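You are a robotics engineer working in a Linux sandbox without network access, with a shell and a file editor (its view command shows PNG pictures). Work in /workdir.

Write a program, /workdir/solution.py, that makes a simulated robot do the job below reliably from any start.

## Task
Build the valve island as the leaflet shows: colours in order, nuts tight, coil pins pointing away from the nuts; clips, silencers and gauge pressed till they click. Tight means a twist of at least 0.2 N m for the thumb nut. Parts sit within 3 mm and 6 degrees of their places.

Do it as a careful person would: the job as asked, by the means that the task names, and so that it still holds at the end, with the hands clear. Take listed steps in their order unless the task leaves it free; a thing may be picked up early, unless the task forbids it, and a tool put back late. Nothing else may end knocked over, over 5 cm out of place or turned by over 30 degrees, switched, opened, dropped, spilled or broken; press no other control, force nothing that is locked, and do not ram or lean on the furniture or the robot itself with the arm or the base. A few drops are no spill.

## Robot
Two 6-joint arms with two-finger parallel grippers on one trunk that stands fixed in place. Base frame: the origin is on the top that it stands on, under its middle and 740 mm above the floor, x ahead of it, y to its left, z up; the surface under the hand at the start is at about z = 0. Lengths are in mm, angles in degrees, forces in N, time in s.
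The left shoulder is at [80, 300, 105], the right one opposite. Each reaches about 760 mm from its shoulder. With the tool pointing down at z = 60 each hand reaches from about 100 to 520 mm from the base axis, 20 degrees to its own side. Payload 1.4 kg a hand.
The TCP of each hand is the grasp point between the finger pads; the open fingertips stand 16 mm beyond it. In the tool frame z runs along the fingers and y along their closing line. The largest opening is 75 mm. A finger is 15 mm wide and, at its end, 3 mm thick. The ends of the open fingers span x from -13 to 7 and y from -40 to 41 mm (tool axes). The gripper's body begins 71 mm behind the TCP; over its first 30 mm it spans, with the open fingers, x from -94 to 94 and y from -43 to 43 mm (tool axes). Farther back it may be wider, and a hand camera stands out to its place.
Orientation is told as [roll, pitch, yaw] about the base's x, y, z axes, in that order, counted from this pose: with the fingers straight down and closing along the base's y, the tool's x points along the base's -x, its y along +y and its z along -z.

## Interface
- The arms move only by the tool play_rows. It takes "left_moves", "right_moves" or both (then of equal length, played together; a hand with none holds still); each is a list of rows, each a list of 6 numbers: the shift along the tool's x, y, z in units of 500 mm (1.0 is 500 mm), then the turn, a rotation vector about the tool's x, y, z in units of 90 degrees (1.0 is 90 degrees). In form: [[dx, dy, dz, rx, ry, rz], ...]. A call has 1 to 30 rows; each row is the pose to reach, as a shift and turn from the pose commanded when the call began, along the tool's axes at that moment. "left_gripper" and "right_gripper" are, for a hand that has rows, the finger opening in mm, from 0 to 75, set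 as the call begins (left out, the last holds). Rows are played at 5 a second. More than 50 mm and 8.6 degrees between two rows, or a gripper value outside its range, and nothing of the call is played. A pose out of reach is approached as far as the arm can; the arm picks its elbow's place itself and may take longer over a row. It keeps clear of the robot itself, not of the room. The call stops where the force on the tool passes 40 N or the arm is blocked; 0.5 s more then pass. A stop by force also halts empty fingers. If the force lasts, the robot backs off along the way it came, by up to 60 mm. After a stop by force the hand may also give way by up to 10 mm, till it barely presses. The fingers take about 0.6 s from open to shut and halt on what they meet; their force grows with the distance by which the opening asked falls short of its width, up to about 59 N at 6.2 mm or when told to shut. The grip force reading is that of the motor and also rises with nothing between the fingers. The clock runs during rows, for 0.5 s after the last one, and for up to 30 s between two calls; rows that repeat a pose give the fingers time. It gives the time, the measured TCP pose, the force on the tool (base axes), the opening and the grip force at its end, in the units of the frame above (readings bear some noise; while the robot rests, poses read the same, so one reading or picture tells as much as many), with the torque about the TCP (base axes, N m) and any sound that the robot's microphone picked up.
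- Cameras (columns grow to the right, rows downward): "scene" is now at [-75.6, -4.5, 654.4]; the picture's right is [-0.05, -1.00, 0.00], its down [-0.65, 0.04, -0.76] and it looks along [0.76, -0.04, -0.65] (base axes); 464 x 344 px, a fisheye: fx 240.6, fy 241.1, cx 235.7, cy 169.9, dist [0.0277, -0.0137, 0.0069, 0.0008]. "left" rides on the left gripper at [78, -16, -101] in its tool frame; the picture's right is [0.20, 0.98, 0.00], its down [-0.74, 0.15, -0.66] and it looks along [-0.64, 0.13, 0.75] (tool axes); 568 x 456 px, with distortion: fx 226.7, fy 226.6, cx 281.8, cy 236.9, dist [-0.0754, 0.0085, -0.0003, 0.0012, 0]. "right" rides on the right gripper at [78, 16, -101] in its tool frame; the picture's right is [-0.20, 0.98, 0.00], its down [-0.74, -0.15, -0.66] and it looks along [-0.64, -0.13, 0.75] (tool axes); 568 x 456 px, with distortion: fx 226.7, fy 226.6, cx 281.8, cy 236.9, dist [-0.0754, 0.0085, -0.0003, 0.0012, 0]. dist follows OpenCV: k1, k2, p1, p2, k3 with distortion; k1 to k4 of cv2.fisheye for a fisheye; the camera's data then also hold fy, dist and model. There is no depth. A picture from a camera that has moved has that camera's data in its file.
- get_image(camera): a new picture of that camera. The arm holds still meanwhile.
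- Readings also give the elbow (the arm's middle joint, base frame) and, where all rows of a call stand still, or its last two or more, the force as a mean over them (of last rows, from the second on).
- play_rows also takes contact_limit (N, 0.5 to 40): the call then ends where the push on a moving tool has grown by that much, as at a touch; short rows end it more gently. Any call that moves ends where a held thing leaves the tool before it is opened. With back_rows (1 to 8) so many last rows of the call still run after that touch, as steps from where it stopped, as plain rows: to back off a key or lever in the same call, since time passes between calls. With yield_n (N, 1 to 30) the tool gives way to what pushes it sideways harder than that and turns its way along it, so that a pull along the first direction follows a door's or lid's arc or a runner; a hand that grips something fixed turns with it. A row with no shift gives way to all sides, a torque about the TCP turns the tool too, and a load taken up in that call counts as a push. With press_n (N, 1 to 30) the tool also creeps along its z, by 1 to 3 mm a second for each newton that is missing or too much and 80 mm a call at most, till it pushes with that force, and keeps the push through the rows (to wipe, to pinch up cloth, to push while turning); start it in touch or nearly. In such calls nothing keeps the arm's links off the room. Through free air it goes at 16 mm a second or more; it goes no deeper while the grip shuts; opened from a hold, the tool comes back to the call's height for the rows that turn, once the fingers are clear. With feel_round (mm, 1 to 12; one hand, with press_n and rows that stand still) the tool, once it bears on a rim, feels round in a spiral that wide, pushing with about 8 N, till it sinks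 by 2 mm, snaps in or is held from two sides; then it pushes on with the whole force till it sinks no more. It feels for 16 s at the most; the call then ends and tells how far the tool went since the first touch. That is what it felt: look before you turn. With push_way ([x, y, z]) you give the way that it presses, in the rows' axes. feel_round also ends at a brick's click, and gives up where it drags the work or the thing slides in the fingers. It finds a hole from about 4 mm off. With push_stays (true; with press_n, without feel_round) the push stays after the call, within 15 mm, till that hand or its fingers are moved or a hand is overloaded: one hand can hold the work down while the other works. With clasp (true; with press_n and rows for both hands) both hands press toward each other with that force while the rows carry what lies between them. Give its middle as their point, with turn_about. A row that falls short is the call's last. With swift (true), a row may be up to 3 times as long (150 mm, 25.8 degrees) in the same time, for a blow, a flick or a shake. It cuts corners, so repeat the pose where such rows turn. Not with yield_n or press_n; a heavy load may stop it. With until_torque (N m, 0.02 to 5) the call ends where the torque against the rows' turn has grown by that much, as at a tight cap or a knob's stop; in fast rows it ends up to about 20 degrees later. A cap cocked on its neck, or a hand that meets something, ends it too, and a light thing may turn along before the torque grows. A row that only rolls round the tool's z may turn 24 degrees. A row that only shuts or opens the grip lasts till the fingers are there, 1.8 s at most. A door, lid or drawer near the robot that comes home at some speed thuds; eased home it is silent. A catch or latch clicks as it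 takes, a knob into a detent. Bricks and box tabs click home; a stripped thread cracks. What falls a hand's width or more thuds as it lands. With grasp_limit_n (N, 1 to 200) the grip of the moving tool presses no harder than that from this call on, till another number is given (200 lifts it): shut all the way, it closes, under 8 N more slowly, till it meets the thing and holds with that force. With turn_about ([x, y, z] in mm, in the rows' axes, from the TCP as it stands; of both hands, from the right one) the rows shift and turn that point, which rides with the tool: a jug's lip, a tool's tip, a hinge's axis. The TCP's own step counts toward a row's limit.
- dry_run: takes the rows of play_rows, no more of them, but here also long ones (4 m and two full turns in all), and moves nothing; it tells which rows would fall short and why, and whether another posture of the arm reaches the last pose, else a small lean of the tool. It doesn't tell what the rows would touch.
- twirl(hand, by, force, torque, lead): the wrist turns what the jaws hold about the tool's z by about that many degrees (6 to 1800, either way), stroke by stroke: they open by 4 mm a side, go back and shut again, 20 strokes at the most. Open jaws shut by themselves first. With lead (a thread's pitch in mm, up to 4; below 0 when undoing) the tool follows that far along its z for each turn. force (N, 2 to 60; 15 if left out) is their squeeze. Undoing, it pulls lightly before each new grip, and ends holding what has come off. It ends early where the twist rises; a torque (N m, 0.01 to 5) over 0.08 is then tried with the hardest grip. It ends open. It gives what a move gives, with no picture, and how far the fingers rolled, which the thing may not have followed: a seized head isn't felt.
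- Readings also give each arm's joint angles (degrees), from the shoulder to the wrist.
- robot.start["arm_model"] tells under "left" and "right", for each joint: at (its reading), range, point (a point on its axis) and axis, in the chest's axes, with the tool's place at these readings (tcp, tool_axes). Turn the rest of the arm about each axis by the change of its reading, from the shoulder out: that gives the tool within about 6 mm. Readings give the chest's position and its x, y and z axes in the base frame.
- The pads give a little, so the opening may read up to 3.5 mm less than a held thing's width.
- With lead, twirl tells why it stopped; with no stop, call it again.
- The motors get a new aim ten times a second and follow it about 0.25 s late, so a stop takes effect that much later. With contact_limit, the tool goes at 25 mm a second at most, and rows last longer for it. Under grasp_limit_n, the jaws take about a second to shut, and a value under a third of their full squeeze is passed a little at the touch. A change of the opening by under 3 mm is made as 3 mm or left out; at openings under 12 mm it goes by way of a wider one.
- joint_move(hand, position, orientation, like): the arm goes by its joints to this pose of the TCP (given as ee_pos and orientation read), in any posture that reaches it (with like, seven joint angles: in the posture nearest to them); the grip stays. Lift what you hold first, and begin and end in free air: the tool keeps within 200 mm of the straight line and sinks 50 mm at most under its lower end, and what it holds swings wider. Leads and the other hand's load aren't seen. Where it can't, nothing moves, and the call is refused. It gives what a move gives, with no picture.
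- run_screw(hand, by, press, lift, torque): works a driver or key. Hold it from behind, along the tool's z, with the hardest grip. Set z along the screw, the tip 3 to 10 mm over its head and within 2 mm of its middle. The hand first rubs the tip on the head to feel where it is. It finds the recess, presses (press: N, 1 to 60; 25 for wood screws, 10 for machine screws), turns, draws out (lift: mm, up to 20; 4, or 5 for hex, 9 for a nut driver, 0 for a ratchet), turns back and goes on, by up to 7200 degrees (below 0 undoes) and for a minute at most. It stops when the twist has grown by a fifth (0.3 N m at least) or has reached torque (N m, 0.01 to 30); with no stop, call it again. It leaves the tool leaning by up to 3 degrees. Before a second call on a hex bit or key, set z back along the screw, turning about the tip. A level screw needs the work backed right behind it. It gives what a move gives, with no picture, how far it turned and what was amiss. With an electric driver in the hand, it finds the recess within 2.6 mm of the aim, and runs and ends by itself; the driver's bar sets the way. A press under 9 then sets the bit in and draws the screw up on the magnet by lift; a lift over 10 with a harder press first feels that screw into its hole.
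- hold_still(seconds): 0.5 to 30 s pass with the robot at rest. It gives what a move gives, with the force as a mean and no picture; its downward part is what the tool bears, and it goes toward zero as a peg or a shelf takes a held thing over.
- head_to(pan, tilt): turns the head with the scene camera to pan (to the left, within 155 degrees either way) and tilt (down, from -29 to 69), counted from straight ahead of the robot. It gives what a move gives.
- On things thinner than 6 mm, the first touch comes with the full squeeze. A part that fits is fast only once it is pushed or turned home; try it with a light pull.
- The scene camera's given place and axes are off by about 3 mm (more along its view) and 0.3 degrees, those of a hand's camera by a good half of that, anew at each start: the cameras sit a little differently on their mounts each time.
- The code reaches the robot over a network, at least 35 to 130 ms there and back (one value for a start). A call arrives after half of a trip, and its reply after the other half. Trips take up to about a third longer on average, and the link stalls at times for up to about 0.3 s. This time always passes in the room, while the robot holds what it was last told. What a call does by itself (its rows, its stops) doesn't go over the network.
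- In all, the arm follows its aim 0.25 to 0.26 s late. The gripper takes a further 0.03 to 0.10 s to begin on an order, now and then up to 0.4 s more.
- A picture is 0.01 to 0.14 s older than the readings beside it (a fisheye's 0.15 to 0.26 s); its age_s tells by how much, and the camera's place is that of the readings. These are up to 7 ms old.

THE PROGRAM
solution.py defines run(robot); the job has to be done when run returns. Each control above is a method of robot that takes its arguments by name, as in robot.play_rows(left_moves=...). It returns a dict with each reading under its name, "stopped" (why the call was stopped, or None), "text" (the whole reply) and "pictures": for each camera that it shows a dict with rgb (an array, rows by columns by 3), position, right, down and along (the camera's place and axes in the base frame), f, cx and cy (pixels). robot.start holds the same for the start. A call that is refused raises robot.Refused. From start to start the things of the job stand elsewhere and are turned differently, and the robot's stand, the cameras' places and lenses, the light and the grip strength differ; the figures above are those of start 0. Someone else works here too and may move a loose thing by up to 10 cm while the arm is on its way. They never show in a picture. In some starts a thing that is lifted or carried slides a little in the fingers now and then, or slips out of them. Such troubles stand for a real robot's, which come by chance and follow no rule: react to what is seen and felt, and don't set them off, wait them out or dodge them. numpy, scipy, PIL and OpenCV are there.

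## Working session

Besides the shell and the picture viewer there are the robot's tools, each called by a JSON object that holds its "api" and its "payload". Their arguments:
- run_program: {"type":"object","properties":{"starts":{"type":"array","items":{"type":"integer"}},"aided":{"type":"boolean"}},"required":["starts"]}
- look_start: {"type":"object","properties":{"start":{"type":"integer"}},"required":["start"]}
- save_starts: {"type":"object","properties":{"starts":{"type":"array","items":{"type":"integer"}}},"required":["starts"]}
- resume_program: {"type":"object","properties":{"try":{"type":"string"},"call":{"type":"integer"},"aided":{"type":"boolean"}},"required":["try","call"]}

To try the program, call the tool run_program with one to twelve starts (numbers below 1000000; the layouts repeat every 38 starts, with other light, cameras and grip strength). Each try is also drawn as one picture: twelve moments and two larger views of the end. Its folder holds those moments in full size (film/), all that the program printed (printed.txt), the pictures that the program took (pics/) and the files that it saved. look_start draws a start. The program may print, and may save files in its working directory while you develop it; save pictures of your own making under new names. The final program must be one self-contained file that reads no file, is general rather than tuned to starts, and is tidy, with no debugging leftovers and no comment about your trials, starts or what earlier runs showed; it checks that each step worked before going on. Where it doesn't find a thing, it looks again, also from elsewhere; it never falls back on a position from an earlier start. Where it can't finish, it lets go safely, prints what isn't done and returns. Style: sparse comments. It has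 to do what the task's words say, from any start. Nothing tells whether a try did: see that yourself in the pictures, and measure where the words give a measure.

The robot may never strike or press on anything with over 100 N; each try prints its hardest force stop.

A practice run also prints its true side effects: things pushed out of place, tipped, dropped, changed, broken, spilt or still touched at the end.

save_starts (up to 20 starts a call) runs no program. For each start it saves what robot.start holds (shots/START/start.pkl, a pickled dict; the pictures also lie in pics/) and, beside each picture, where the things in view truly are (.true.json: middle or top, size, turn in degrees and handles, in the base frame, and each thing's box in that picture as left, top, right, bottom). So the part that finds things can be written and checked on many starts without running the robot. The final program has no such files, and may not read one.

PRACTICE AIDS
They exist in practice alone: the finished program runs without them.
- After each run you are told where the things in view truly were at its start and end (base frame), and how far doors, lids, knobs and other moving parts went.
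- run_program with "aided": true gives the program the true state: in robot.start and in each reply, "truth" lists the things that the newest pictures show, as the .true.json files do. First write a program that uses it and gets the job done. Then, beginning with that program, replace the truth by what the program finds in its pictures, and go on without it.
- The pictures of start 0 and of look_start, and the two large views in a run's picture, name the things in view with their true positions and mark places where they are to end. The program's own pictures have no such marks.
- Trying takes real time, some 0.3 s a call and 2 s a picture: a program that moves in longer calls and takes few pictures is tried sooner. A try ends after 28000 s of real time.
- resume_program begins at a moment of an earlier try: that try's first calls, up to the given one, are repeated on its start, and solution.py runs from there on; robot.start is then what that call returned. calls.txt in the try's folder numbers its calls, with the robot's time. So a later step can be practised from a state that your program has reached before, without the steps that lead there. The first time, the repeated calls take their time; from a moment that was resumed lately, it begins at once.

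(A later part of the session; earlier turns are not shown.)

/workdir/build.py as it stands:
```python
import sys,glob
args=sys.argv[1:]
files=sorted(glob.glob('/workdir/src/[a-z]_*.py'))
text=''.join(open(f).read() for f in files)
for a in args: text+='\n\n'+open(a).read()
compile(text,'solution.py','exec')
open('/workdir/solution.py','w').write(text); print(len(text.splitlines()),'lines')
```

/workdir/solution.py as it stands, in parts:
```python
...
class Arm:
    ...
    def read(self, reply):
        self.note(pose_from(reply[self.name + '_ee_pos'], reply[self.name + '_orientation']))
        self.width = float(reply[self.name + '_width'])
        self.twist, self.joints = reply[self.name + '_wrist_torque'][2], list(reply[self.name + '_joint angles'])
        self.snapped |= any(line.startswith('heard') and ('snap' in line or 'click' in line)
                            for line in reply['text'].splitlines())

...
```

```bash
cd /workdir && cat src/a_geom.py src/d_view.py src/e_kin.py src/f_bench.py
```

```text
"""Builds the valve island: valves, thumb nuts, coils, clips, silencers, gauge."""
import functools
import itertools

import cv2
import numpy as np
from scipy.optimize import linear_sum_assignment
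from scipy.spatial.transform import Rotation

# ---------------------------------------------------------------- frames (mm, degrees)

EX, EY, EZ = np.eye(3)
norm = np.linalg.norm


def turn(vector):
    out = np.eye(4)
    out[:3, :3] = cv2.Rodrigues(np.radians(np.asarray(vector, float)))[0]
    return out


def turn_of(T):
    return Rotation.from_matrix(T[:3, :3]).as_rotvec(degrees=True)


def rx(a):
    return turn([a, 0, 0])


def ry(a):
    return turn([0, a, 0])


def rz(a):
    return turn([0, 0, a])


def shift(x, y=None, z=0.0):
    out = np.eye(4)
    out[:3, 3] = x if y is None else (x, y, z)
    return out


def inv(T):
    out = np.eye(4)
    out[:3, :3] = T[:3, :3].T
    out[:3, 3] = -T[:3, :3].T @ T[:3, 3]
    return out


def apply(T, points):
    return np.asarray(points, float) @ T[:3, :3].T + T[:3, 3]


def nudge(T, step):
    """T moved by a shift and a turn along its own axes."""
    return T @ shift(step[:3]) @ turn(step[3:])


def gap(A, B):
    """The step that takes A to B, along A's axes."""
    D = inv(A) @ B
    return np.r_[D[:3, 3], turn_of(D)]


def unit(v):
    return v / (norm(v, axis=-1, keepdims=True) + 1e-12)


def wrap(a):
    return (a + 180.0) % 360.0 - 180.0


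def bearing(v):
    return np.degrees(np.arctan2(v[1], v[0]))


def angle(u, v):
    return np.degrees(np.arccos(np.clip(unit(u) @ unit(v), -1, 1)))


def swing(u, v):
    """The smallest turn that takes direction u to v."""
    axis = np.cross(u, v)
    return turn(unit(axis if norm(axis) > 1e-9 else np.cross(u, (0.3, 0.5, 0.7))) * angle(u, v))


# ---------------------------------------------------------------- pictures

GAMMA = 2.0


class View:
    """A picture, its lens and the camera's pose."""

    def __init__(self, picture):
        self.rgb = np.asarray(picture['rgb'], np.float32)
        self.light = (self.rgb / 255) ** GAMMA
        self.size = np.array(self.rgb.shape[1::-1])
        self.focus = np.array([picture['f'], picture.get('fy', picture['f'])], float)
        self.centre = np.array([picture['cx'], picture['cy']], float)
        self.dist = np.r_[np.asarray(picture.get('dist', []), float), np.zeros(5)]
        self.fisheye = picture.get('model') == 'fisheye'
        u, _, vt = np.linalg.svd(np.array([picture['right'], picture['down'], picture['along']], float).T)
        self.pose = shift(picture['position'])
        self.pose[:3, :3] = u @ vt
        self.blind = np.zeros(self.rgb.shape[:2], np.uint8)

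    def lens(self, local):
        d = self.dist
        if self.fisheye:
            r = norm(local[..., :2], axis=-1) + 1e-9
            t = np.arctan2(r, local[..., 2])
            flat = local[..., :2] * (t * np.polyval([d[3], d[2], d[1], d[0], 1], t * t) / r)[..., None]
        else:
            x, y = np.moveaxis(local[..., :2] / np.maximum(local[..., 2:], 1.0), -1, 0)
            r2 = x * x + y * y
            k = np.polyval([d[4], d[1], d[0], 1], r2)
            flat = np.stack([x * k + 2 * d[2] * x * y + d[3] * (r2 + 2 * x * x),
                             y * k + d[2] * (r2 + 2 * y * y) + 2 * d[3] * x * y], -1)
        return np.clip(flat * self.focus + self.centre, -9e3, 9e3)

    def pixels(self, points):
        return self.lens(apply(inv(self.pose), points))

    def rays(self, pixels):
        K = np.array([[self.focus[0], 0, self.centre[0]], [0, self.focus[1], self.centre[1]], [0, 0, 1]])
        pixels = np.asarray(pixels, float).reshape(-1, 1, 2)
        if self.fisheye:
            flat = cv2.fisheye.undistortPoints(pixels, K, self.dist[:4])
        else:
            flat = cv2.undistortPointsIter(pixels, K, self.dist[:5], None, None, (3, 20, 1e-4))
        return unit(np.c_[flat[:, 0], np.ones(len(flat))]) @ self.pose[:3, :3].T

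    def at_height(self, pixels, z):
        rays, eye = self.rays(pixels), self.pose[:3, 3]
        return eye + rays * ((z - eye[2]) / np.minimum(rays[:, 2], -0.05))[:, None]

    def inside(self, pixels, border=3):
        ok = ((pixels >= border) & (pixels <= self.size - 1 - border)).all(-1)
        return ok & (nearest(self.blind, pixels) == 0)


def nearest(image, pixels):
    p = np.rint(pixels).astype(int)
    return image[np.clip(p[..., 1], 0, image.shape[0] - 1), np.clip(p[..., 0], 0, image.shape[1] - 1)]


def sample(image, pixels):
    grid = pixels.reshape(-1, pixels.shape[-2], 2).astype(np.float32)
    out = cv2.remap(image, grid, None, cv2.INTER_LINEAR, borderMode=cv2.BORDER_REPLICATE)
    return out.reshape(pixels.shape[:-1] + image.shape[2:])


def tone(rgb):
    """Colour as brightness (played down) and two ratios, which shade leaves alone."""
    v = np.log(rgb + 18.0)
    return np.stack([0.55 * v.mean(-1), v[..., 0] - v[..., 1], v[..., 2] - v[..., 1]], -1)


class Edges:
    """The edges of a shape that a view shows, with the change of colour expected across them."""

    def __init__(self, view, shape, pose, others=(), silhouette=False):
        eye = view.pose[:3, 3]
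        points, tangents, shown = shape.outline(apply(inv(pose), eye))
        world = apply(pose, points)
        pixels = view.pixels(world)
        ids = np.flatnonzero(shown & view.inside(pixels))
        world, pixels, tangents = world[ids], pixels[ids], tangents[ids] @ pose[:3, :3].T
        along = view.pixels(world + 0.1 * tangents) - pixels
        reach = norm(world - eye, axis=1)
        rays = (world - eye) / reach[:, None]
        aside = unit(np.cross(rays, tangents))
        normals = unit(along[:, ::-1] * [-1, 1])
        aside *= np.sign(((view.pixels(world + 0.1 * aside) - pixels) * normals).sum(1))[:, None]
        step = 1.3 / view.focus[0] * aside
        depth, paint, body = cast([(shape, pose), *others], eye, unit(np.concatenate([rays, rays - step, rays + step])))
        depth, paint, body = depth.reshape(3, -1), paint.reshape(3, -1), body.reshape(3, -1)
        hidden = (depth[0] < reach - 1.0) | ((body[1:] > 0) & (depth[1:] < reach - 4)).any(0)
        keep = ~hidden & (body[1:] == 0).any(0) & (norm(np.cross(rays, tangents), axis=1) > 0.25)
        if silhouette:
            keep &= (body[1:] != 0).any(0)
        self.ids, self.points, self.pixels, self.normals = ids[keep], points[ids[keep]], pixels[keep], normals[keep]
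        self.paint, self.body = paint[1:, keep], body[1:, keep]
        change = tone(PAINT[self.paint[1]]) - tone(PAINT[self.paint[0]])
        change[(self.paint == HOLE).any(0), 1:] = 0
        self.sure = (self.paint != MIRROR).all(0) & (norm(change, axis=1) > 0.15)
        self.change = unit(change)
        self.weight = np.where(self.sure, 1.0, 0.4) * np.clip(norm(along[keep], axis=1) * 10 * shape.spacing / 3, 0.1, 1)

    def profile(self, view, pixels, reach):
        """Edge strength, and plain contrast, at half-pixel steps along each normal."""
        steps = np.arange(-reach - 1, reach + 1.1, 0.5)
        line = pixels[:, None] + steps[None, :, None] * self.normals[:, None]
        side = self.normals[:, None, ::-1] * [-1, 1]
        colours = sum(sample(view.light, line + k * side) for k in (-0.8, 0, 0.8)) / 3
        tones = tone(255 * colours ** (1 / GAMMA))
        change = tones[:, 4:] - tones[:, :-4]
        size = norm(change, axis=2)
        agree = np.einsum('nsk,nk->ns', change, self.change) / (size + 1e-9)
        size *= np.where(self.sure[:, None], np.clip(0.35 + agree, 0.0, 1), 1)
        return steps[2:-2], size, norm(colours[:, 3:-1] - colours[:, 1:-3], axis=2)

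    def match(self, view, pixels, reach):
        """Offset of the best picture edge from each point, and how much it is to be trusted."""
        steps, size, contrast = self.profile(view, pixels, reach)
        inner = contrast[:, 1:-1]
        peak = (inner >= contrast[:, :-2]) & (inner > contrast[:, 2:])
        strength = size[:, 1:-1] / (size[:, 1:-1] + 0.12) * (size[:, 1:-1] > 0.035)
        k = (peak * strength * np.exp(-0.5 * (steps[1:-1] / (0.8 * reach)) ** 2)).argmax(1)
        rows = np.arange(len(k))
        a, b, c = contrast[rows, k], contrast[rows, k + 1], contrast[rows, k + 2]
        offset = steps[k + 1] + 0.25 * (a - c) / np.minimum(a - 2 * b + c, -1e-9) * peak[rows, k]
        return offset, peak[rows, k] * strength[rows, k]


class Fit:
    """A shape's pose refined on a view's edges. spread: 6 deviations of the guess, along its own axes."""

    def __init__(self, view, shape, guess, spread, others=(), reaches=(6, 4, 3, 2, 2), start=None, silhouette=False):
        self.pose, self.score, self.count = (guess if start is None else start), 0.0, 0
        spread = np.asarray(spread, float)
        prior = np.diag(1 / spread ** 2) if spread.ndim == 1 else np.linalg.inv(spread)
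        self.info = prior
        for reach in reaches:
            edges = Edges(view, shape, self.pose, others, silhouette)
            self.count = len(edges.ids)
            if self.count < 8:
                self.score = 0.0
                return
            offset, trust = edges.match(view, edges.pixels, reach)
            J = np.stack([((view.pixels(apply(nudge(self.pose, 0.01 * e), edges.points)) - edges.pixels)
                           * edges.normals).sum(1) * 100 for e in np.eye(6)], 1)
            step, drift = np.zeros(6), gap(guess, self.pose)
            for width in np.linspace(reach, max(reach / 3, 0.8), 5):
                w = edges.weight * trust / (1 + ((offset - J @ step) / width) ** 2) ** 2 / (0.35 * reach) ** 2
                self.info = J.T @ (w[:, None] * J) + prior
                step = np.linalg.solve(self.info, J.T @ (w * offset) - prior @ drift)
            self.pose = nudge(self.pose, step)
            good = np.minimum(trust * 2, 1) * np.exp(-0.5 * ((offset - J @ step) / 0.8) ** 2)
            self.score = float(good @ edges.weight / edges.weight.sum())
            self.edges, self.good = edges, good




# ---------------------------------------------------------------- arm geometry

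DOWN = np.diag([-1.0, 1.0, -1.0, 1.0])
TOOL = DOWN @ shift(44.0, 0.0, 166.3)
AXES = (2, 1, 1, 1, 0, 2)
LOWEST, HIGHEST = np.array([-150, -88, 24, -88, -82, -118.0]), np.array([150, 118, 172, 88, 82, 118.0])


def chain(base, q):
    """The frames of the six joints and of the TCP."""
    steps = (shift(base) @ rz(q[0]), shift(20, 0) @ ry(q[1]), shift(0, 0, 264) @ ry(q[2]),
             shift(-60, 0, 245) @ ry(q[3] - 180), shift(0, 0, -74) @ rx(q[4]), rz(q[5]), TOOL)
    return list(itertools.accumulate(steps, np.matmul))


def jacobian(frames):
    """Shift (mm) and turn (degrees) of the TCP in base axes, for a degree at each joint."""
    axes = np.array([f[:3, k] for f, k in zip(frames, AXES)])
    arms = frames[6][:3, 3] - np.array([f[:3, 3] for f in frames[:6]])
    return np.r_[np.radians(np.cross(axes, arms)).T, axes.T]


def solve_joints(base, T):
    """Joint angles for one TCP pose or many; nan where it is too far."""
    x, y, z = np.moveaxis(T[..., :3, :] @ (-44.0, 0.0, -166.3, 1.0) - base, -1, 0)
    heading, R = np.arctan2(y, x), np.moveaxis(T[..., :3, :3] * (-1, 1, -1), (-2, -1), (0, 1))
    ahead, left = np.cos(heading) * R[0] + np.sin(heading) * R[1], np.cos(heading) * R[1] - np.sin(heading) * R[0]
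    pitch = np.arctan2(ahead[2], R[2, 2])
    out, up = np.hypot(x, y) - 20 + 74 * np.sin(pitch), z + 74 * np.cos(pitch)
    fore = np.hypot(60, 245)
    cosine = (out * out + up * up - 264 ** 2 - fore ** 2) / (2 * 264 * fore)
    bend = np.arccos(np.where(np.abs(cosine) <= 1, cosine, np.nan))
    lean = np.arctan2(out, up) - np.arctan2(fore * np.sin(bend), 264 + fore * cosine)
    elbow = bend + np.arctan2(60, 245)
    return np.degrees(np.stack([heading, lean, elbow, pitch + np.pi - lean - elbow, -np.arcsin(np.clip(left[2], -1, 1)),
                                np.arctan2(left[0], left[1])], -1))


def pose_from(position, orientation):
    T = shift(position)
    T[:3, :3] = Rotation.from_euler('xyz', orientation, degrees=True).as_matrix()
    return T @ DOWN


def orientation_of(T):
    return Rotation.from_matrix((T @ DOWN)[:3, :3]).as_euler('xyz', degrees=True).tolist()


# ---------------------------------------------------------------- the bench

CELL, PLAN_X, PLAN_Y = 3.0, np.arange(-150, 800, 3.0), np.arange(-950, 950, 3.0)
SPOTS = np.array(list(itertools.product(range(-25, 700, 25), range(-900, 901, 25), [0.0])))


def plan_view(view, z):
    """The picture as seen from above at height z (rows along x), and where it has data."""
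    points = np.stack([*np.meshgrid(PLAN_X, PLAN_Y, indexing='ij'), np.full((len(PLAN_X), len(PLAN_Y)), z)], -1)
    pixels = view.pixels(points)
    return sample(view.rgb, pixels), view.inside(pixels)


def guess_poses(view, shape, z, yaws, count=3):
    """Likely poses of a shape that lies flat, from its look at height z."""
    plan = tone(plan_view(view, z)[0]).astype(np.float32)
    half = int(shape.radius / CELL) + 8
    grid = (np.stack(np.mgrid[-half:half + 1, -half:half + 1], -1) * CELL).reshape(-1, 2)
    eye = np.array([0, 0, 1e4])
    paint = shape.cast(eye, unit(np.c_[grid, np.full(len(grid), z)] - eye))[1].reshape(2 * half + 1, -1)
    look = tone(PAINT[np.where(paint == MIRROR, STEEL, paint)]).astype(np.float32)
    plan = cv2.copyMakeBorder(plan, half, half, half, half, cv2.BORDER_REPLICATE)
    found = []
    for yaw in yaws:
        turned = cv2.warpAffine(look, cv2.getRotationMatrix2D((half, half), float(yaw), 1), look.shape[:2],
                                borderMode=cv2.BORDER_REPLICATE)
        rows, columns = (np.flatnonzero((norm(turned - turned[0, 0], axis=2) > 0.05).any(k)) for k in (1, 0))
        a, b = max(rows[0] - 8, 0), max(columns[0] - 8, 0)
        match = cv2.matchTemplate(plan[a:plan.shape[0] - a, b:plan.shape[1] - b],
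                                  turned[a:len(turned) - a, b:len(turned) - b], cv2.TM_CCOEFF_NORMED)
        for _ in range(count):
            _, score, _, (j, i) = cv2.minMaxLoc(match)
            found.append((score, shift(PLAN_X[i], PLAN_Y[j]) @ rz(yaw)))
            cv2.circle(match, (j, i), 8, -1, -1)
    return [pose for _, pose in sorted(found, key=lambda f: -f[0])[:2 * count]]


def find_manifold(view):
    fits = [Fit(view, MANIFOLD, pose, [15, 15, 1, 0.1, 0.1, 5], reaches=(4, 3, 2, 1.5, 1.5))
            for pose in guess_poses(view, MANIFOLD, DECK, range(-30, 31, 5))]
    return max(fits, key=lambda fit: fit.score)


def mat_colour(view):
    """The mat's colour: the commonest green in the picture."""
    tones = tone(view.rgb[view.blind == 0])
    green = (tones[:, 1] < -0.12) & (tones[:, 2] < -0.03) & (tones[:, 0] > 2.2)
    return np.median(view.rgb[view.blind == 0][green], 0) if green.sum() > 500 else PAINT[MAT]


def find_mat(views):
    """The mat's bounds along x and y."""
    mat = 0
    for view in views:
        plan, known = plan_view(view, 0.0)
        mat = mat + known * (norm((tone(plan) - tone(mat_colour(view)))[..., 1:], axis=2) < 0.13)
    mat = cv2.morphologyEx((mat > 0).astype(np.uint8), cv2.MORPH_OPEN, np.ones((5, 5)))
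    rows, columns = (np.flatnonzero(mat.sum(k) > 40) for k in (1, 0))
    return np.array([PLAN_X[rows[[0, -1]]], PLAN_Y[columns[[0, -1]]]])


def find_leaflet(view, manifold):
    fits = [Fit(view, LEAFLET, manifold @ shift(x, y, 4) @ ry(30), [25, 25, 25, 3, 0.5, 3], reaches=(6, 4, 3, 2))
            for x in (150, 180) for y in range(-120, 121, 30)]
    return max(fits, key=lambda fit: fit.score)


def find_rail(view):
    fits = [Fit(view, RAIL, pose @ shift(0, y), [12, 12, 1, 0.1, 0.1, 5], reaches=(3, 2, 1.5))
            for pose in guess_poses(view, RAIL, 19.0, range(-10, 11, 5)) for y in (-16, 0, 16)]
    return max(fits, key=lambda fit: fit.score)
```

```bash
cd /workdir && cat src/g_space.py src/i_detect.py
```

```text
# ---------------------------------------------------------------- clearances


def hull(shape, pose):
    """A shape's solids as rows of (frame, half sizes, is round)."""
    out = []
    for s in shape.blocks:
        low, high = s['corners'].min(0), s['corners'].max(0)
        if (high - low).min() > 0.5:
            out.append(slab(*zip(low, high), pose))
    for s in shape.rods:
        if s['length'] > 0.5:
            out.append(post(*apply(pose, [s['foot'], s['foot'] + s['axis'] * s['length']]), s['radius']))
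    return out


def slab(x, y, z, T=np.eye(4)):
    spans = np.array([x, y, z], float)
    return T @ shift(spans.mean(1)), np.ptp(spans, axis=1) / 2, False


def post(a, b, radius):
    a, b = np.array([a, b], float)
    return shift((a + b) / 2) @ swing(EZ, b - a), np.array([radius, radius, norm(b - a) / 2]), True


class Room:
    """Obstacles, for distances from balls (rows of x, y, z, radius)."""

    def __init__(self, solids):
        self.frames, self.half, self.round = (np.array(column) for column in zip(*solids))

    def distances(self, points, which=slice(None)):
        frames, half = self.frames[which], self.half[which]
        local = np.abs((points[None] - frames[:, None, :3, 3]) @ frames[:, :3, :3])
        rods = self.round[which]
        local[rods, :, 0], local[rods, :, 1] = np.hypot(local[rods, :, 0], local[rods, :, 1]), 0
        beyond = local - half[:, None]
        return np.sqrt((np.maximum(beyond, 0) ** 2).sum(2)) + np.minimum(beyond.max(2), 0)

    def clearance(self, groups, enough=15.0):
        least = enough
        for balls in groups:
            middle = balls[:, :3].mean(0)
            reach = (norm(balls[:, :3] - middle, axis=1) + balls[:, 3]).max()
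            near = np.flatnonzero(self.distances(middle[None])[:, 0] < reach + least)
            if len(near):
                least = min(least, (self.distances(balls[:, :3], near) - balls[:, 3]).min())
        return least


def moved(T, balls):
    return np.c_[apply(T, balls[:, :3]), balls[:, 3]]


def beads(a, b, radius):
    count = int(norm(np.subtract(b, a)) / (0.7 * radius)) + 2
    return np.c_[np.linspace(a, b, count), np.full(count, radius)]


def finger_skin(levels, step):
    """Points on a finger of the +y side, shut."""
    out = []
    for z in levels:
        back = np.interp(z, (-64, -34, TIP), (-92, -48, -6.6))
        thick = np.interp(z, (-54.5, -12.3, TIP), (25.2, 7.6, 2.85))
        xs = np.linspace(back, 6.3, int((6.3 - back) / step) + 2)
        out += [(x, y, z, 0) for x in xs for y in np.linspace(0, thick, int(thick / step / 1.5) + 2)]
    return np.array(out)


SKINS = finger_skin(np.linspace(TIP, -20, 10), 4.0), finger_skin(np.linspace(-26, -70, 7), 8.0)
PALM = np.concatenate([beads((x, -30, -86), (x, 30, -86), 18) for x in (-80, -56, -32, -8)])


@functools.lru_cache(maxsize=64)
def hand_balls(side, width):
    """Fingertips, finger roots, and the body with its camera, in the tool's axes and with a margin."""
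    groups = [np.concatenate([(skin + [0, width / 2, 0, margin]) * [1, s, 1, 1] for s in (-1, 1)])
              for skin, margin in zip(SKINS, (0, 1.5))]
    camera = (84, -17 * side, -108)
    body = [PALM, beads((-44, 0, -125), (-44, 0, -166), 42), beads((0, 0, -125), camera, 14), [(*camera, 24)]]
    return groups + [np.concatenate(body) + [0, 0, 0, 4]]


def arm_balls(frames):
    elbow, wrist, hand = (frames[k][:3, 3] for k in (2, 3, 4))
    bend = apply(frames[2], (-60, 0, 20))
    return np.concatenate([beads(elbow, bend, 56), beads(bend, wrist, 42), beads(wrist, hand, 46),
                           beads(apply(frames[3], (35, 0, -30)), apply(frames[4], (45, 0, 0)), 38)])


def arm_solids(frames):
    return [post(frames[1][:3, 3], apply(frames[1], (0, 0, 320)), 55),
            post(*apply(frames[2], [(-45, 0, -50), (-60, 0, 290)]), 58),
            slab((-135, 110), (-65, 65), (-270, 15), frames[6])]


def arm_screens(side, frames, width):
    """Bodies that stand for an arm in pictures taken from elsewhere."""
    ends = [(apply(frames[1], (0, 0, -20)), apply(frames[1], (0, 0, 310)), 46),
            (*apply(frames[2], [(0, 0, -45), (-60, 0, 70)]), 60), (*apply(frames[2], [(-60, 0, 0), (-60, 0, 290)]), 44),
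            (apply(frames[3], (20, 0, 40)), apply(frames[4], (20, 0, -20)), 70),
            (*apply(frames[6], [(-44, 0, -160), (-44, 0, -62)]), 72),
            (*apply(frames[6], [(-10, 0, -108), (112, -20 * side, -104)]), 30)]
    links = Shape([rod(a, norm(b - a), radius, DARK, unit(b - a)) for a, b, radius in ends], 60)
    return [(links, np.eye(4))] + [(finger_screen(round(width + d)), frames[6] @ shift(0, 0, 4)) for d in (-12, 0, 12)]


# ---------------------------------------------------------------- finding loose parts

# paint, share, mean tone and its deviations, once the mat has been brought to its usual colour
TONES = np.array([
    (MAT, 1.0, 2.72, -0.325, -0.22, 0.10, 0.025, 0.02), (MAT, 0.15, 2.52, -0.31, -0.22, 0.10, 0.04, 0.03),
    (STEEL, 0.8, 2.90, -0.11, -0.115, 0.12, 0.035, 0.03), (STEEL, 0.2, 2.60, -0.15, -0.14, 0.15, 0.06, 0.04),
    (DARK, 0.6, 2.30, -0.12, -0.10, 0.15, 0.06, 0.04), (DARK, 0.4, 2.10, -0.24, -0.18, 0.15, 0.08, 0.06),
    (RED, 1.0, 2.55, 0.55, -0.18, 0.20, 0.20, 0.05), (BLUE, 1.0, 2.55, -0.48, 0.28, 0.20, 0.06, 0.12),
    (GREEN, 0.85, 2.54, -0.70, -0.45, 0.18, 0.10, 0.055), (GREEN, 0.15, 2.75, -0.50, -0.34, 0.08, 0.06, 0.04),
    (YELLOW, 0.5, 2.85, 0.02, -1.00, 0.07, 0.05, 0.28), (YELLOW, 0.35, 2.58, -0.05, -0.95, 0.10, 0.07, 0.28),
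    (YELLOW, 0.15, 3.02, -0.08, -0.35, 0.06, 0.04, 0.20), (BRASS, 0.45, 2.70, 0.04, -0.65, 0.08, 0.04, 0.10),
    (BRASS, 0.4, 2.45, -0.10, -0.63, 0.09, 0.07, 0.12), (BRASS, 0.15, 2.93, -0.04, -0.40, 0.09, 0.05, 0.20),
    (WHITE, 0.55, 2.98, -0.10, -0.11, 0.10, 0.035, 0.03), (WHITE, 0.45, 2.65, -0.16, -0.15, 0.13, 0.05, 0.04),
    (MIRROR, 0.6, 2.57, -0.30, -0.22, 0.10, 0.05, 0.035), (MIRROR, 0.4, 2.70, -0.13, -0.13, 0.25, 0.06, 0.05),
    (HOLE, 1.0, 2.05, -0.25, -0.30, 0.20, 0.40, 0.30)], np.float32)
GRAIN = 2.0


def paint_gains(tones):
    """For each paint, how much better it explains a pixel than bare mat does, from -1 to 1."""
    squares = (((tones[..., None, :] - TONES[:, 2:5]) / TONES[:, 5:]) ** 2).sum(-1)
    odds = TONES[:, 1] / TONES[:, 5:].prod(1) / (1 + squares / 6) ** 4.5
    odds = odds @ (TONES[:, :1] == np.arange(len(PAINT))).astype(np.float32)
    fitness = np.log(0.05 + odds / odds.max(-1, keepdims=True))
    return (fitness - fitness[..., :1]) / 3


def patch_points(centre, ray, rows, columns):
    right = unit(np.cross(ray, EZ + 1e-4 * EX))
    down = np.cross(ray, right)
    i, j = np.mgrid[-rows:rows + 1, -columns:columns + 1] * GRAIN
    return centre + i[..., None] * down + j[..., None] * right


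@functools.lru_cache(maxsize=None)
def template(kind, rest, yaw, slope, distance):
    """The paints of a part seen from the -x side: which they are, and a mask for each."""
    pose, ray = rz(yaw) @ kind.rests[rest], ry(slope)[:3, 0]
    centre, half = apply(pose, kind.shape.middle), int(kind.shape.radius * 1.1 / GRAIN) + 1
    eye = centre - distance * ray
    points = patch_points(centre, ray, half, half)
    paint = cast([(kind.shape, pose)], eye, unit(points.reshape(-1, 3) - eye))[1].reshape(points.shape[:2])
    a, b = (int(half - np.abs(k - half).max()) for k in np.nonzero(paint))
    paint = paint[a:len(paint) - a, b:len(paint) - b]
    paints = np.unique(paint[paint > 0])
    return paints, (paint[..., None] == paints).astype(np.float32), centre


class Part:
    def __init__(self, kind, rest, pose, quality=1.0, distance=0.0):
        self.kind, self.rest, self.pose, self.quality, self.distance = kind, rest, pose, quality, distance
        self.trust, self.seen_by, self.failures = quality, None, 0

    @property
    def body(self):
        return self.kind.shape, self.pose

    @property
    def centre(self):
        return apply(self.pose, self.kind.shape.middle)


def spread_about(T, deviations):
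    """Covariance in a body's own axes, from deviations along the axes of T (given in the body's frame)."""
    A = np.zeros((6, 6))
    A[:3, :3] = A[3:, 3:] = T[:3, :3]
    A[:3, 3:] = np.radians(np.cross(T[:3, 3], T[:3, :3].T).T)
    return A @ np.diag(np.square(deviations)) @ A.T


def lying_spread(kind, pose, along, up, tilt, yaw):
    """Covariance, in its own axes, of a part that lies on the bench."""
    return spread_about(inv(pose) @ shift(apply(pose, kind.shape.middle)), (along, along, up, tilt, tilt, yaw))


class Finder:
    """Explains what isn't mat in a view by parts. screens: bodies that are known and may hide things."""

    def __init__(self, view, screens, bounds, reach):
        self.view, self.screens, self.eye = view, screens, view.pose[:3, 3]
        self.rgb = (view.rgb * (PAINT[MAT] / mat_colour(view))).astype(np.float32)
        grid = np.stack(np.meshgrid(*(np.arange(1, n, 3) for n in view.size)), -1)
        spots = view.at_height(grid, 0.0)
        clear = ((spots[:, :2] > bounds[:, 0] + 8) & (spots[:, :2] < bounds[:, 1] - 8)).all(1)
        clear &= norm(spots - self.eye, axis=1) < reach
        clear[clear] = cast(screens, self.eye, unit(spots[clear] - self.eye))[2] < 0
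        clear = cv2.resize(clear.reshape(grid.shape[:2]).astype(np.uint8), None, fx=3, fy=3, interpolation=0)
        clear = np.pad(clear, (0, 3), 'edge')[:view.size[1], :view.size[0]]
        self.clear = cv2.erode(clear, np.ones((5, 5) if view.fisheye else (9, 9))) * (view.blind == 0)
        self.clear[self.rgb.max(2) < 4] = 0
        off = tone(cv2.GaussianBlur(self.rgb, None, 0.6)) - tone(PAINT[MAT])
        self.odd = ((norm(off[..., 1:], axis=2) > 0.12) | (off[..., 0] < -0.36)).astype(np.uint8)

    def sees(self, part):
        """The share of a part that would be in plain sight."""
        pixels = self.view.pixels(apply(part.pose, part.kind.shape.rims[::4, 0]))
        return float((self.view.inside(pixels) & (nearest(self.clear, pixels) > 0)).mean())

    def parts(self, kinds, near=None, within=np.inf, any_way=False):
        found, free = [], self.clear.copy()
        count, labels = cv2.connectedComponents(cv2.dilate(self.odd * free, np.ones((3, 3))))
        for label in range(1, count):
            blob = (labels == label).astype(np.uint8)
            for _ in range(4):
                pixels = np.argwhere(cv2.erode(blob * self.odd * free, np.ones((2, 2))))[:, ::-1]
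                if len(pixels) < 4:
                    break
                spots = self.view.at_height(pixels[::len(pixels) // 200 + 1], 12.0)
                area = len(pixels) * (norm(spots.mean(0) - self.eye) / self.view.focus[0]) ** 2
                if area < 50 or (near is not None and norm(spots[:, :2] - near[:2], axis=1).min() > within):
                    break
                part = self.explain(spots, blob, free, kinds, any_way)
                if part is None:
                    break
                found.append(part)
                free *= 1 - self.cover(part)
        return found

    def cover(self, part):
        mask = np.zeros_like(self.clear)
        for solid in part.kind.shape.solids:
            outline = self.view.pixels(apply(part.pose, solid['spots']))
            cv2.fillConvexPoly(mask, cv2.convexHull(np.rint(outline).astype(np.int32)), 1)
        return cv2.dilate(mask, np.ones((3, 3) if self.view.fisheye else (7, 7)))

    def explain(self, spots, blob, free, kinds, any_way):
        centre = np.median(spots, 0)
        ray, distance = unit(centre - self.eye), norm(centre - self.eye)
        half = int(min(norm(spots - centre, axis=1).max() + 62, 150) / GRAIN)
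        points = patch_points(centre, ray, half, half)
        pixels = self.view.pixels(points)
        known = self.view.inside(pixels, 1) & (nearest(free, pixels) > 0)
        gains = paint_gains(tone(sample(self.rgb, pixels))) * known[..., None]
        own = nearest(cv2.dilate(blob, np.ones((5, 5))), pixels) > 0
        gains = np.where(own[..., None], gains, np.minimum(gains, 0.1)).astype(np.float32)
        amounts = np.maximum(gains[own], 0).sum(0)
        kinds = [k for k in kinds if amounts[k.paint] > 0.2 * amounts.max()]
        angles = int(round(angle(ray, ray * (1, 1, 0)) / 10)) * 10, 200 if distance < 270 else 380 if distance < 550 else 800
        best = None
        for unusual in (False, True):
            guesses = [g for kind in kinds for rest in range(len(kind.rests)) if (rest >= kind.usual) == unusual
                       for g in self.match(kind, rest, gains, points, bearing(ray), angles)]
            for _, kind, rest, pose in sorted(guesses, key=lambda g: -g[0])[:5]:
                worth, part = self.judge(kind, rest, pose, gains, points, known)
                worth *= 0.9 if unusual else 1.0
                if best is None or worth > best[0]:
                    best = worth, part
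            if not any_way and (self.view.fisheye or best and best[1].quality > 0.55):
                break
        return best[1] if best and best[0] > 12 and best[1].quality > 0.2 else None

    def match(self, kind, rest, gains, points, heading, angles):
        found = []
        for yaw in kind.yaws(rest, 20):
            paints, masks, centre = template(kind, rest, yaw, *angles)
            scores = cv2.matchTemplate(np.ascontiguousarray(gains[..., paints[:4]]),
                                       np.ascontiguousarray(masks[..., :4]), cv2.TM_CCORR)
            _, score, _, (j, i) = cv2.minMaxLoc(scores)
            way = points[i + len(masks) // 2, j + masks.shape[1] // 2] - self.eye
            spot = self.eye + way * (centre[2] - self.eye[2]) / min(way[2], -1.0)
            found.append((score, yaw, shift(spot[0], spot[1]) @ rz(heading + yaw) @ kind.rests[rest]))
        found.sort(key=lambda f: -f[0])
        other = [f for f in found if abs(wrap(f[1] - found[0][1])) > 60]
        return [(score, kind, rest, pose) for score, _, pose in found[:1] + other[:2]]

    def judge(self, kind, rest, pose, gains, points, known):
        reaches = (2, 1.5, 1.5) if self.view.fisheye else (6, 4, 3, 2)
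        fit = Fit(self.view, kind.shape, pose, lying_spread(kind, pose, 6, 1.5, 0.5, 12), self.screens, reaches)
        paint = cast([(kind.shape, fit.pose)], self.eye, unit(points.reshape(-1, 3) - self.eye))[1]
        cells = np.flatnonzero(paint)
        score = gains.reshape(len(paint), -1)[cells, paint[cells]].sum()
        telling = paint[cells] != MIRROR
        shown = known.ravel()[cells][telling].sum()
        quality = min(score / (shown + 0.25 * (telling.sum() - shown) + 1), 1.0) * np.sqrt(fit.score)
        part = Part(kind, rest, fit.pose, quality, norm(fit.pose[:3, 3] - self.eye))
        return score * (0.5 + 0.5 * fit.score), part
```

```bash
cd /workdir && cat > lint.py <<'EOF'
import ast,sys,builtins,re,symtable
text=open('solution.py').read()
top=symtable.symtable(text,'s','exec')
defined={s.get_name() for s in top.get_symbols() if s.is_assigned() or s.is_imported() or s.is_namespace()}|set(dir(builtins))
used=set()
def walk(t):
    for s in t.get_symbols():
        if s.is_global() and s.is_referenced():
            used.add(s.get_name())
            if s.get_name() not in defined: print('undefined',s.get_name(),'in',t.get_name())
        if t.get_type()=='function' and s.is_local() and not s.is_referenced() and not s.is_free() and s.get_name() not in('_','self','.0'):
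            # may be used by inner scope
            if not any(s.get_name() in [x.get_name() for x in c.get_symbols() if x.is_free()] for c in allc(t)): print('unused local',s.get_name(),'in',t.get_name())
    for c in t.get_children(): walk(c)
def allc(t):
    for c in t.get_children():
        yield c
        yield from allc(c)
walk(top)
print('unused globals',[n for n in defined-set(dir(builtins)) if len(re.findall(r'\b'+n+r'\b',text))<2])
tree=ast.parse(text)
stores={n.attr for n in ast.walk(tree) if isinstance(n,ast.Attribute) and isinstance(n.ctx,ast.Store)}|{n.name for c in ast.walk(tree) if isinstance(c,ast.ClassDef) for n in c.body if isinstance(n,ast.FunctionDef)}
loads={n.attr for n in ast.walk(tree) if isinstance(n,ast.Attribute) and isinstance(n.ctx,ast.Load)}
print('never read',sorted(a for a in stores-loads if not a.startswith('__')))
import numpy,cv2,itertools,functools
from scipy.spatial.transform import Rotation
known=set(dir(numpy))|set(dir(numpy.ndarray))|set(dir(cv2))|set(dir(itertools))|set(dir(functools))|set(dir(Rotation))|set(dir(numpy.linalg))|set(dir(list))|set(dir(dict))|set(dir(str))|set(dir(cv2.fisheye))
print('never set',sorted(loads-stores-known))
print('long lines',[i+1 for i,l in enumerate(text.splitlines()) if len(l)>124])
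EOF
python build.py && python lint.py; python build.py rec.py
```

```text
2172 lines
unused local depth in _block_edges
unused local pair in _block_edges
unused local side in finger_piece
unused local width in finger_piece
unused local levels in finger_piece
unused local width in fingers
unused local rib in fingers
unused local plate in fingers
unused local width in finger_screen
unused local levels in finger_screen
unused local view in find_leaflet
unused local manifold in find_leaflet
unused local thick in finger_skin
unused local width in hand_balls
unused local skin in hand_balls
unused local margin in hand_balls
unused local width in arm_screens
unused local centres in weight_torques
unused local masses in weight_torques
unused local at in paced
unused local speed in follow
unused local amounts in explain
unused local angles in explain
unused local without in solids
unused local wide in sight
unused local weights in sight
unused local point in spun
unused local centre in spun
unused local other in __init__
unused local inward in ways_up
unused local least in climb
unused local distance in lookouts
unused local spot in set_aside
unused local axes in put_away
unused local force in feel
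unused local mouth in feel
unused local rock in lower
unused local height in roll
unused local force in roll
unused globals ['linear_sum_assignment']
never read ['edges', 'good', 'held']
never set ['Refused', 'default_rng', 'get_image', 'head_to', 'hold_still', 'joint_move', 'normal', 'play_rows', 'start']
long lines [1128, 1570, 1756]
2262 lines
```

{"api": "run_program", "payload": {"starts": [0,1,4,7], "aided": true}}

```text
start 0: the program ran to its end; ended at 2537 s after 1112 calls; force stops 0; side effects: isl clip0 is still touched; picture: runs/011_start0/film.png
truly, at the start (base frame, mm): blue pilot valve middle [151.0, -126.0, 35.0], turned -3.0 degrees; black valve coil middle [258.0, -623.0, 15.0], turned 164.0 degrees; silver pilot valve middle [447.0, -39.0, 35.0], turned -11.0 degrees; green valve coil middle [253.0, -469.0, 15.0], turned 168.0 degrees; red pilot valve middle [140.0, 8.0, 35.0], turned 110.0 degrees; green valve coil middle [176.0, -328.0, 15.0], turned -175.0 degrees; silver pilot valve middle [248.0, 130.0, 35.0], turned 33.0 degrees; black valve coil middle [215.0, -204.0, 15.0], turned -37.0 degrees; thumb nut middle [460.0, -173.0, 9.0], turned -77.0 degrees; coil clip middle [524.0, -598.0, 7.0], turned 18.0 degrees; thumb nut middle [371.0, 95.0, 9.0], turned 24.0 degrees; coil clip middle [91.0, -478.0, 7.0], turned -97.0 degrees; thumb nut middle [343.0, 157.0, 9.0], turned -2.0 degrees; coil clip middle [336.0, -479.0, 7.0], turned -22.0 degrees; thumb nut middle [458.0, 142.0, 9.0], turned 28.0 degrees; coil clip middle [259.0, -403.0, 7.0], turned 46.0 degrees
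truly, at the end (base frame, mm): blue pilot valve middle [348.0, -125.0, 67.0], turned 0.0 degrees; black valve coil middle [377.0, -287.0, 77.0], turned 0.0 degrees; silver pilot valve middle [348.0, -287.0, 67.0], turned 0.0 degrees; green valve coil middle [376.0, -179.0, 77.0], turned 0.0 degrees; red pilot valve middle [348.0, -233.0, 67.0], turned 0.0 degrees; green valve coil middle [377.0, -233.0, 77.0], turned 0.0 degrees; silver pilot valve middle [348.0, -179.0, 67.0], turned 0.0 degrees; black valve coil middle [377.0, -126.0, 77.0], turned 0.0 degrees; thumb nut middle [324.0, -125.0, 71.0], turned -16.0 degrees; coil clip middle [527.0, -585.0, 90.0], turned 19.0 degrees; thumb nut middle [324.0, -179.0, 71.0], turned -167.0 degrees; thumb nut middle [324.0, -287.0, 71.0], turned -151.0 degrees; coil clip middle [370.0, -125.0, 99.0], turned -3.0 degrees; thumb nut middle [324.0, -233.0, 71.0], turned -124.0 degrees; coil clip middle [250.0, -60.0, 7.0], turned 121.0 degrees; plug-in silencer middle [226.0, -266.0, 9.0], turned 170.0 degrees
^^^^^^^^^^^^^^^^^^^^^^^^^^^^^^^^^^^^^^^^^^^^^^^^^^^^^^^^^^^
  File "solution.py", line 1234, in sight
    weights = np.linalg.inv(A @ before @ A.T)
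    ainv = _umath_linalg.inv(a, signature=signature)
    raise LinAlgError("Singular matrix")
numpy.linalg.LinAlgError: Singular matrix

done 13 troubles 9 calls 1113 real 5694 cpu 387

start 1: the program ran to its end; ended at 1007 s after 402 calls; force stops 0; side effects: none; picture: runs/011_start1/film.png
truly, at the start (base frame, mm): blue pilot valve middle [100.0, 64.0, 35.0], turned -80.0 degrees; black valve coil middle [373.0, -135.0, 15.0], turned -168.0 degrees; silver pilot valve middle [403.0, 295.0, 35.0], turned -96.0 degrees; green valve coil middle [227.0, 55.0, 15.0], turned -48.0 degrees; silver pilot valve middle [86.0, 169.0, 35.0], turned -177.0 degrees; black valve coil middle [391.0, -196.0, 15.0], turned -50.0 degrees; thumb nut middle [407.0, 461.0, 9.0], turned 16.0 degrees; coil clip middle [295.0, -311.0, 7.0], turned -23.0 degrees; thumb nut middle [429.0, 372.0, 9.0], turned -159.0 degrees; coil clip middle [114.0, -136.0, 7.0], turned 63.0 degrees; thumb nut middle [211.0, 514.0, 9.0], turned -33.0 degrees; coil clip middle [485.0, -355.0, 7.0], turned 147.0 degrees; thumb nut middle [587.0, 288.0, 9.0], turned 128.0 degrees; coil clip middle [178.0, -123.0, 7.0], turned 37.0 degrees; plug-in silencer middle [423.0, -358.0, 9.0], turned 43.0 degrees; plug-in silencer middle [461.0, -61.0, 9.0], turned 80.0 degrees
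truly, at the end (base frame, mm): blue pilot valve middle [348.0, 175.0, 67.0], turned 0.0 degrees; black valve coil middle [373.0, -135.0, 15.0], turned -168.0 degrees; silver pilot valve middle [348.0, 121.0, 67.0], turned 0.0 degrees; green valve coil middle [230.0, -406.0, 15.0], turned -29.0 degrees; red pilot valve middle [348.0, 67.0, 67.0], turned 0.0 degrees; green valve coil middle [227.0, 55.0, 15.0], turned -48.0 degrees; silver pilot valve middle [86.0, 169.0, 35.0], turned -177.0 degrees; black valve coil middle [391.0, -196.0, 15.0], turned -50.0 degrees; coil clip middle [295.0, -311.0, 7.0], turned -23.0 degrees; thumb nut middle [429.0, 372.0, 9.0], turned -159.0 degrees; coil clip middle [114.0, -136.0, 7.0], turned 63.0 degrees; coil clip middle [485.0, -355.0, 7.0], turned 147.0 degrees; coil clip middle [178.0, -123.0, 7.0], turned 37.0 degrees; plug-in silencer middle [423.0, -358.0, 9.0], turned 43.0 degrees; plug-in silencer middle [416.0, -28.0, 9.0], turned 106.0 degrees; pressure gauge middle [456.0, 110.0, 22.0], turned 125.0 degrees
Stopped: no free way for the left arm. Not done: silver valve on station 4, thumb nut on station 1, thumb nut on station 2, thumb nut on station 3, thumb nut on station 4, black coil on station 1, green coil on station 2, green coil on station 3, black coil on station 4, clip on station 1, clip on station 2, clip on station 3, clip on station 4, silencer in port 1, silencer in port 2, gauge in port 3.
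done 3 troubles 9 calls 403 real 2021 cpu 461

start 4: the program ran to its end; ended at 745 s after 334 calls; force stops 0; side effects: none; picture: runs/011_start4/film.png
truly, at the start (base frame, mm): blue pilot valve middle [461.0, 167.0, 35.0], turned -147.0 degrees; black valve coil middle [122.0, -171.0, 15.0], turned -141.0 degrees; silver pilot valve middle [277.0, 446.0, 35.0], turned -79.0 degrees; green valve coil middle [440.0, 51.0, 15.0], turned 19.0 degrees; red pilot valve middle [371.0, 450.0, 35.0], turned -76.0 degrees; green valve coil middle [135.0, 163.0, 15.0], turned 112.0 degrees; silver pilot valve middle [139.0, 540.0, 35.0], turned -29.0 degrees; black valve coil middle [234.0, -81.0, 15.0], turned -180.0 degrees; thumb nut middle [477.0, 320.0, 9.0], turned 153.0 degrees; coil clip middle [171.0, -24.0, 7.0], turned 51.0 degrees; thumb nut middle [372.0, 663.0, 9.0], turned -72.0 degrees; coil clip middle [499.0, -264.0, 7.0], turned 8.0 degrees; thumb nut middle [384.0, 566.0, 9.0], turned -80.0 degrees; thumb nut middle [430.0, 431.0, 9.0], turned -90.0 degrees; coil clip middle [234.0, -144.0, 7.0], turned 105.0 degrees; plug-in silencer middle [241.0, 124.0, 9.0], turned -91.0 degrees
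truly, at the end (base frame, mm): blue pilot valve middle [349.0, 275.0, 67.0], turned 0.0 degrees; black valve coil middle [122.0, -171.0, 15.0], turned -141.0 degrees; silver pilot valve middle [349.0, 113.0, 67.0], turned 0.0 degrees; green valve coil middle [440.0, 51.0, 15.0], turned 19.0 degrees; red pilot valve middle [348.0, 167.0, 67.0], turned 0.0 degrees; green valve coil middle [135.0, 163.0, 15.0], turned 112.0 degrees; silver pilot valve middle [348.0, 221.0, 67.0], turned 0.0 degrees; black valve coil middle [234.0, -81.0, 15.0], turned -180.0 degrees; thumb nut middle [477.0, 320.0, 9.0], turned 153.0 degrees; coil clip middle [171.0, -24.0, 7.0], turned 51.0 degrees; thumb nut middle [372.0, 663.0, 9.0], turned -72.0 degrees; coil clip middle [499.0, -264.0, 7.0], turned 8.0 degrees; thumb nut middle [384.0, 566.0, 9.0], turned -80.0 degrees; coil clip middle [262.0, 49.0, 7.0], turned 60.0 degrees; thumb nut middle [325.0, 275.0, 71.0], turned -27.0 degrees; coil clip middle [234.0, -144.0, 7.0], turned 105.0 degrees
Stopped: the thumb nut on station 1 is not in the fingers. Not done: thumb nut on station 1, thumb nut on station 2, thumb nut on station 3, thumb nut on station 4, black coil on station 1, green coil on station 2, green coil on station 3, black coil on station 4, clip on station 1, clip on station 2, clip on station 3, clip on station 4, silencer in port 1, silencer in port 2, gauge in port 3.
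done 4 troubles 9 calls 335 real 1696 cpu 147

start 7: the program ran to its end; ended at 1539 s after 689 calls; force stops 1, the hardest at 40 N; side effects: none; picture: runs/011_start7/film.png
truly, at the start (base frame, mm): blue pilot valve middle [340.0, 233.0, 35.0], turned 74.0 degrees; black valve coil middle [373.0, -426.0, 15.0], turned -34.0 degrees; silver pilot valve middle [463.0, 62.0, 35.0], turned 176.0 degrees; green valve coil middle [155.0, -319.0, 15.0], turned -107.0 degrees; red pilot valve middle [169.0, 105.0, 35.0], turned 135.0 degrees; green valve coil middle [459.0, -52.0, 15.0], turned 148.0 degrees; silver pilot valve middle [623.0, 309.0, 35.0], turned 27.0 degrees; black valve coil middle [212.0, -58.0, 15.0], turned -61.0 degrees; thumb nut middle [240.0, 306.0, 9.0], turned 21.0 degrees; coil clip middle [263.0, -81.0, 7.0], turned 80.0 degrees; thumb nut middle [326.0, 156.0, 9.0], turned -80.0 degrees; coil clip middle [309.0, -473.0, 7.0], turned -140.0 degrees; thumb nut middle [291.0, 424.0, 9.0], turned 104.0 degrees; thumb nut middle [433.0, 296.0, 9.0], turned 136.0 degrees; coil clip middle [391.0, -483.0, 7.0], turned 16.0 degrees; plug-in silencer middle [214.0, -123.0, 9.0], turned -155.0 degrees
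truly, at the end (base frame, mm): blue pilot valve middle [348.0, 75.0, 67.0], turned -1.0 degrees; black valve coil middle [373.0, -426.0, 15.0], turned -34.0 degrees; silver pilot valve middle [348.0, -87.0, 67.0], turned 0.0 degrees; green valve coil middle [155.0, -319.0, 15.0], turned -107.0 degrees; red pilot valve middle [348.0, -33.0, 67.0], turned 0.0 degrees; green valve coil middle [459.0, -52.0, 15.0], turned 148.0 degrees; silver pilot valve middle [348.0, 21.0, 67.0], turned 0.0 degrees; black valve coil middle [212.0, -58.0, 15.0], turned -61.0 degrees; thumb nut middle [55.0, 702.0, 13.0], turned 106.0 degrees; coil clip middle [263.0, -81.0, 7.0], turned 80.0 degrees; thumb nut middle [324.0, 21.0, 71.0], turned 3.0 degrees; thumb nut middle [321.0, 49.0, 45.0], turned -174.0 degrees; thumb nut middle [324.0, 75.0, 71.0], turned 110.0 degrees; coil clip middle [391.0, -483.0, 7.0], turned 16.0 degrees; plug-in silencer middle [214.0, -123.0, 9.0], turned -155.0 degrees; plug-in silencer middle [138.0, -155.0, 9.0], turned -111.0 degrees
Stopped: the thumb nut on station 2 does not get tight. Not done: thumb nut on station 2, thumb nut on station 3, thumb nut on station 4, black coil on station 1, green coil on station 2, green coil on station 3, black coil on station 4, clip on station 1, clip on station 2, clip on station 3, clip on station 4, silencer in port 1, silencer in port 2, gauge in port 3.
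done 5 troubles 15 calls 690 real 3314 cpu 240
```

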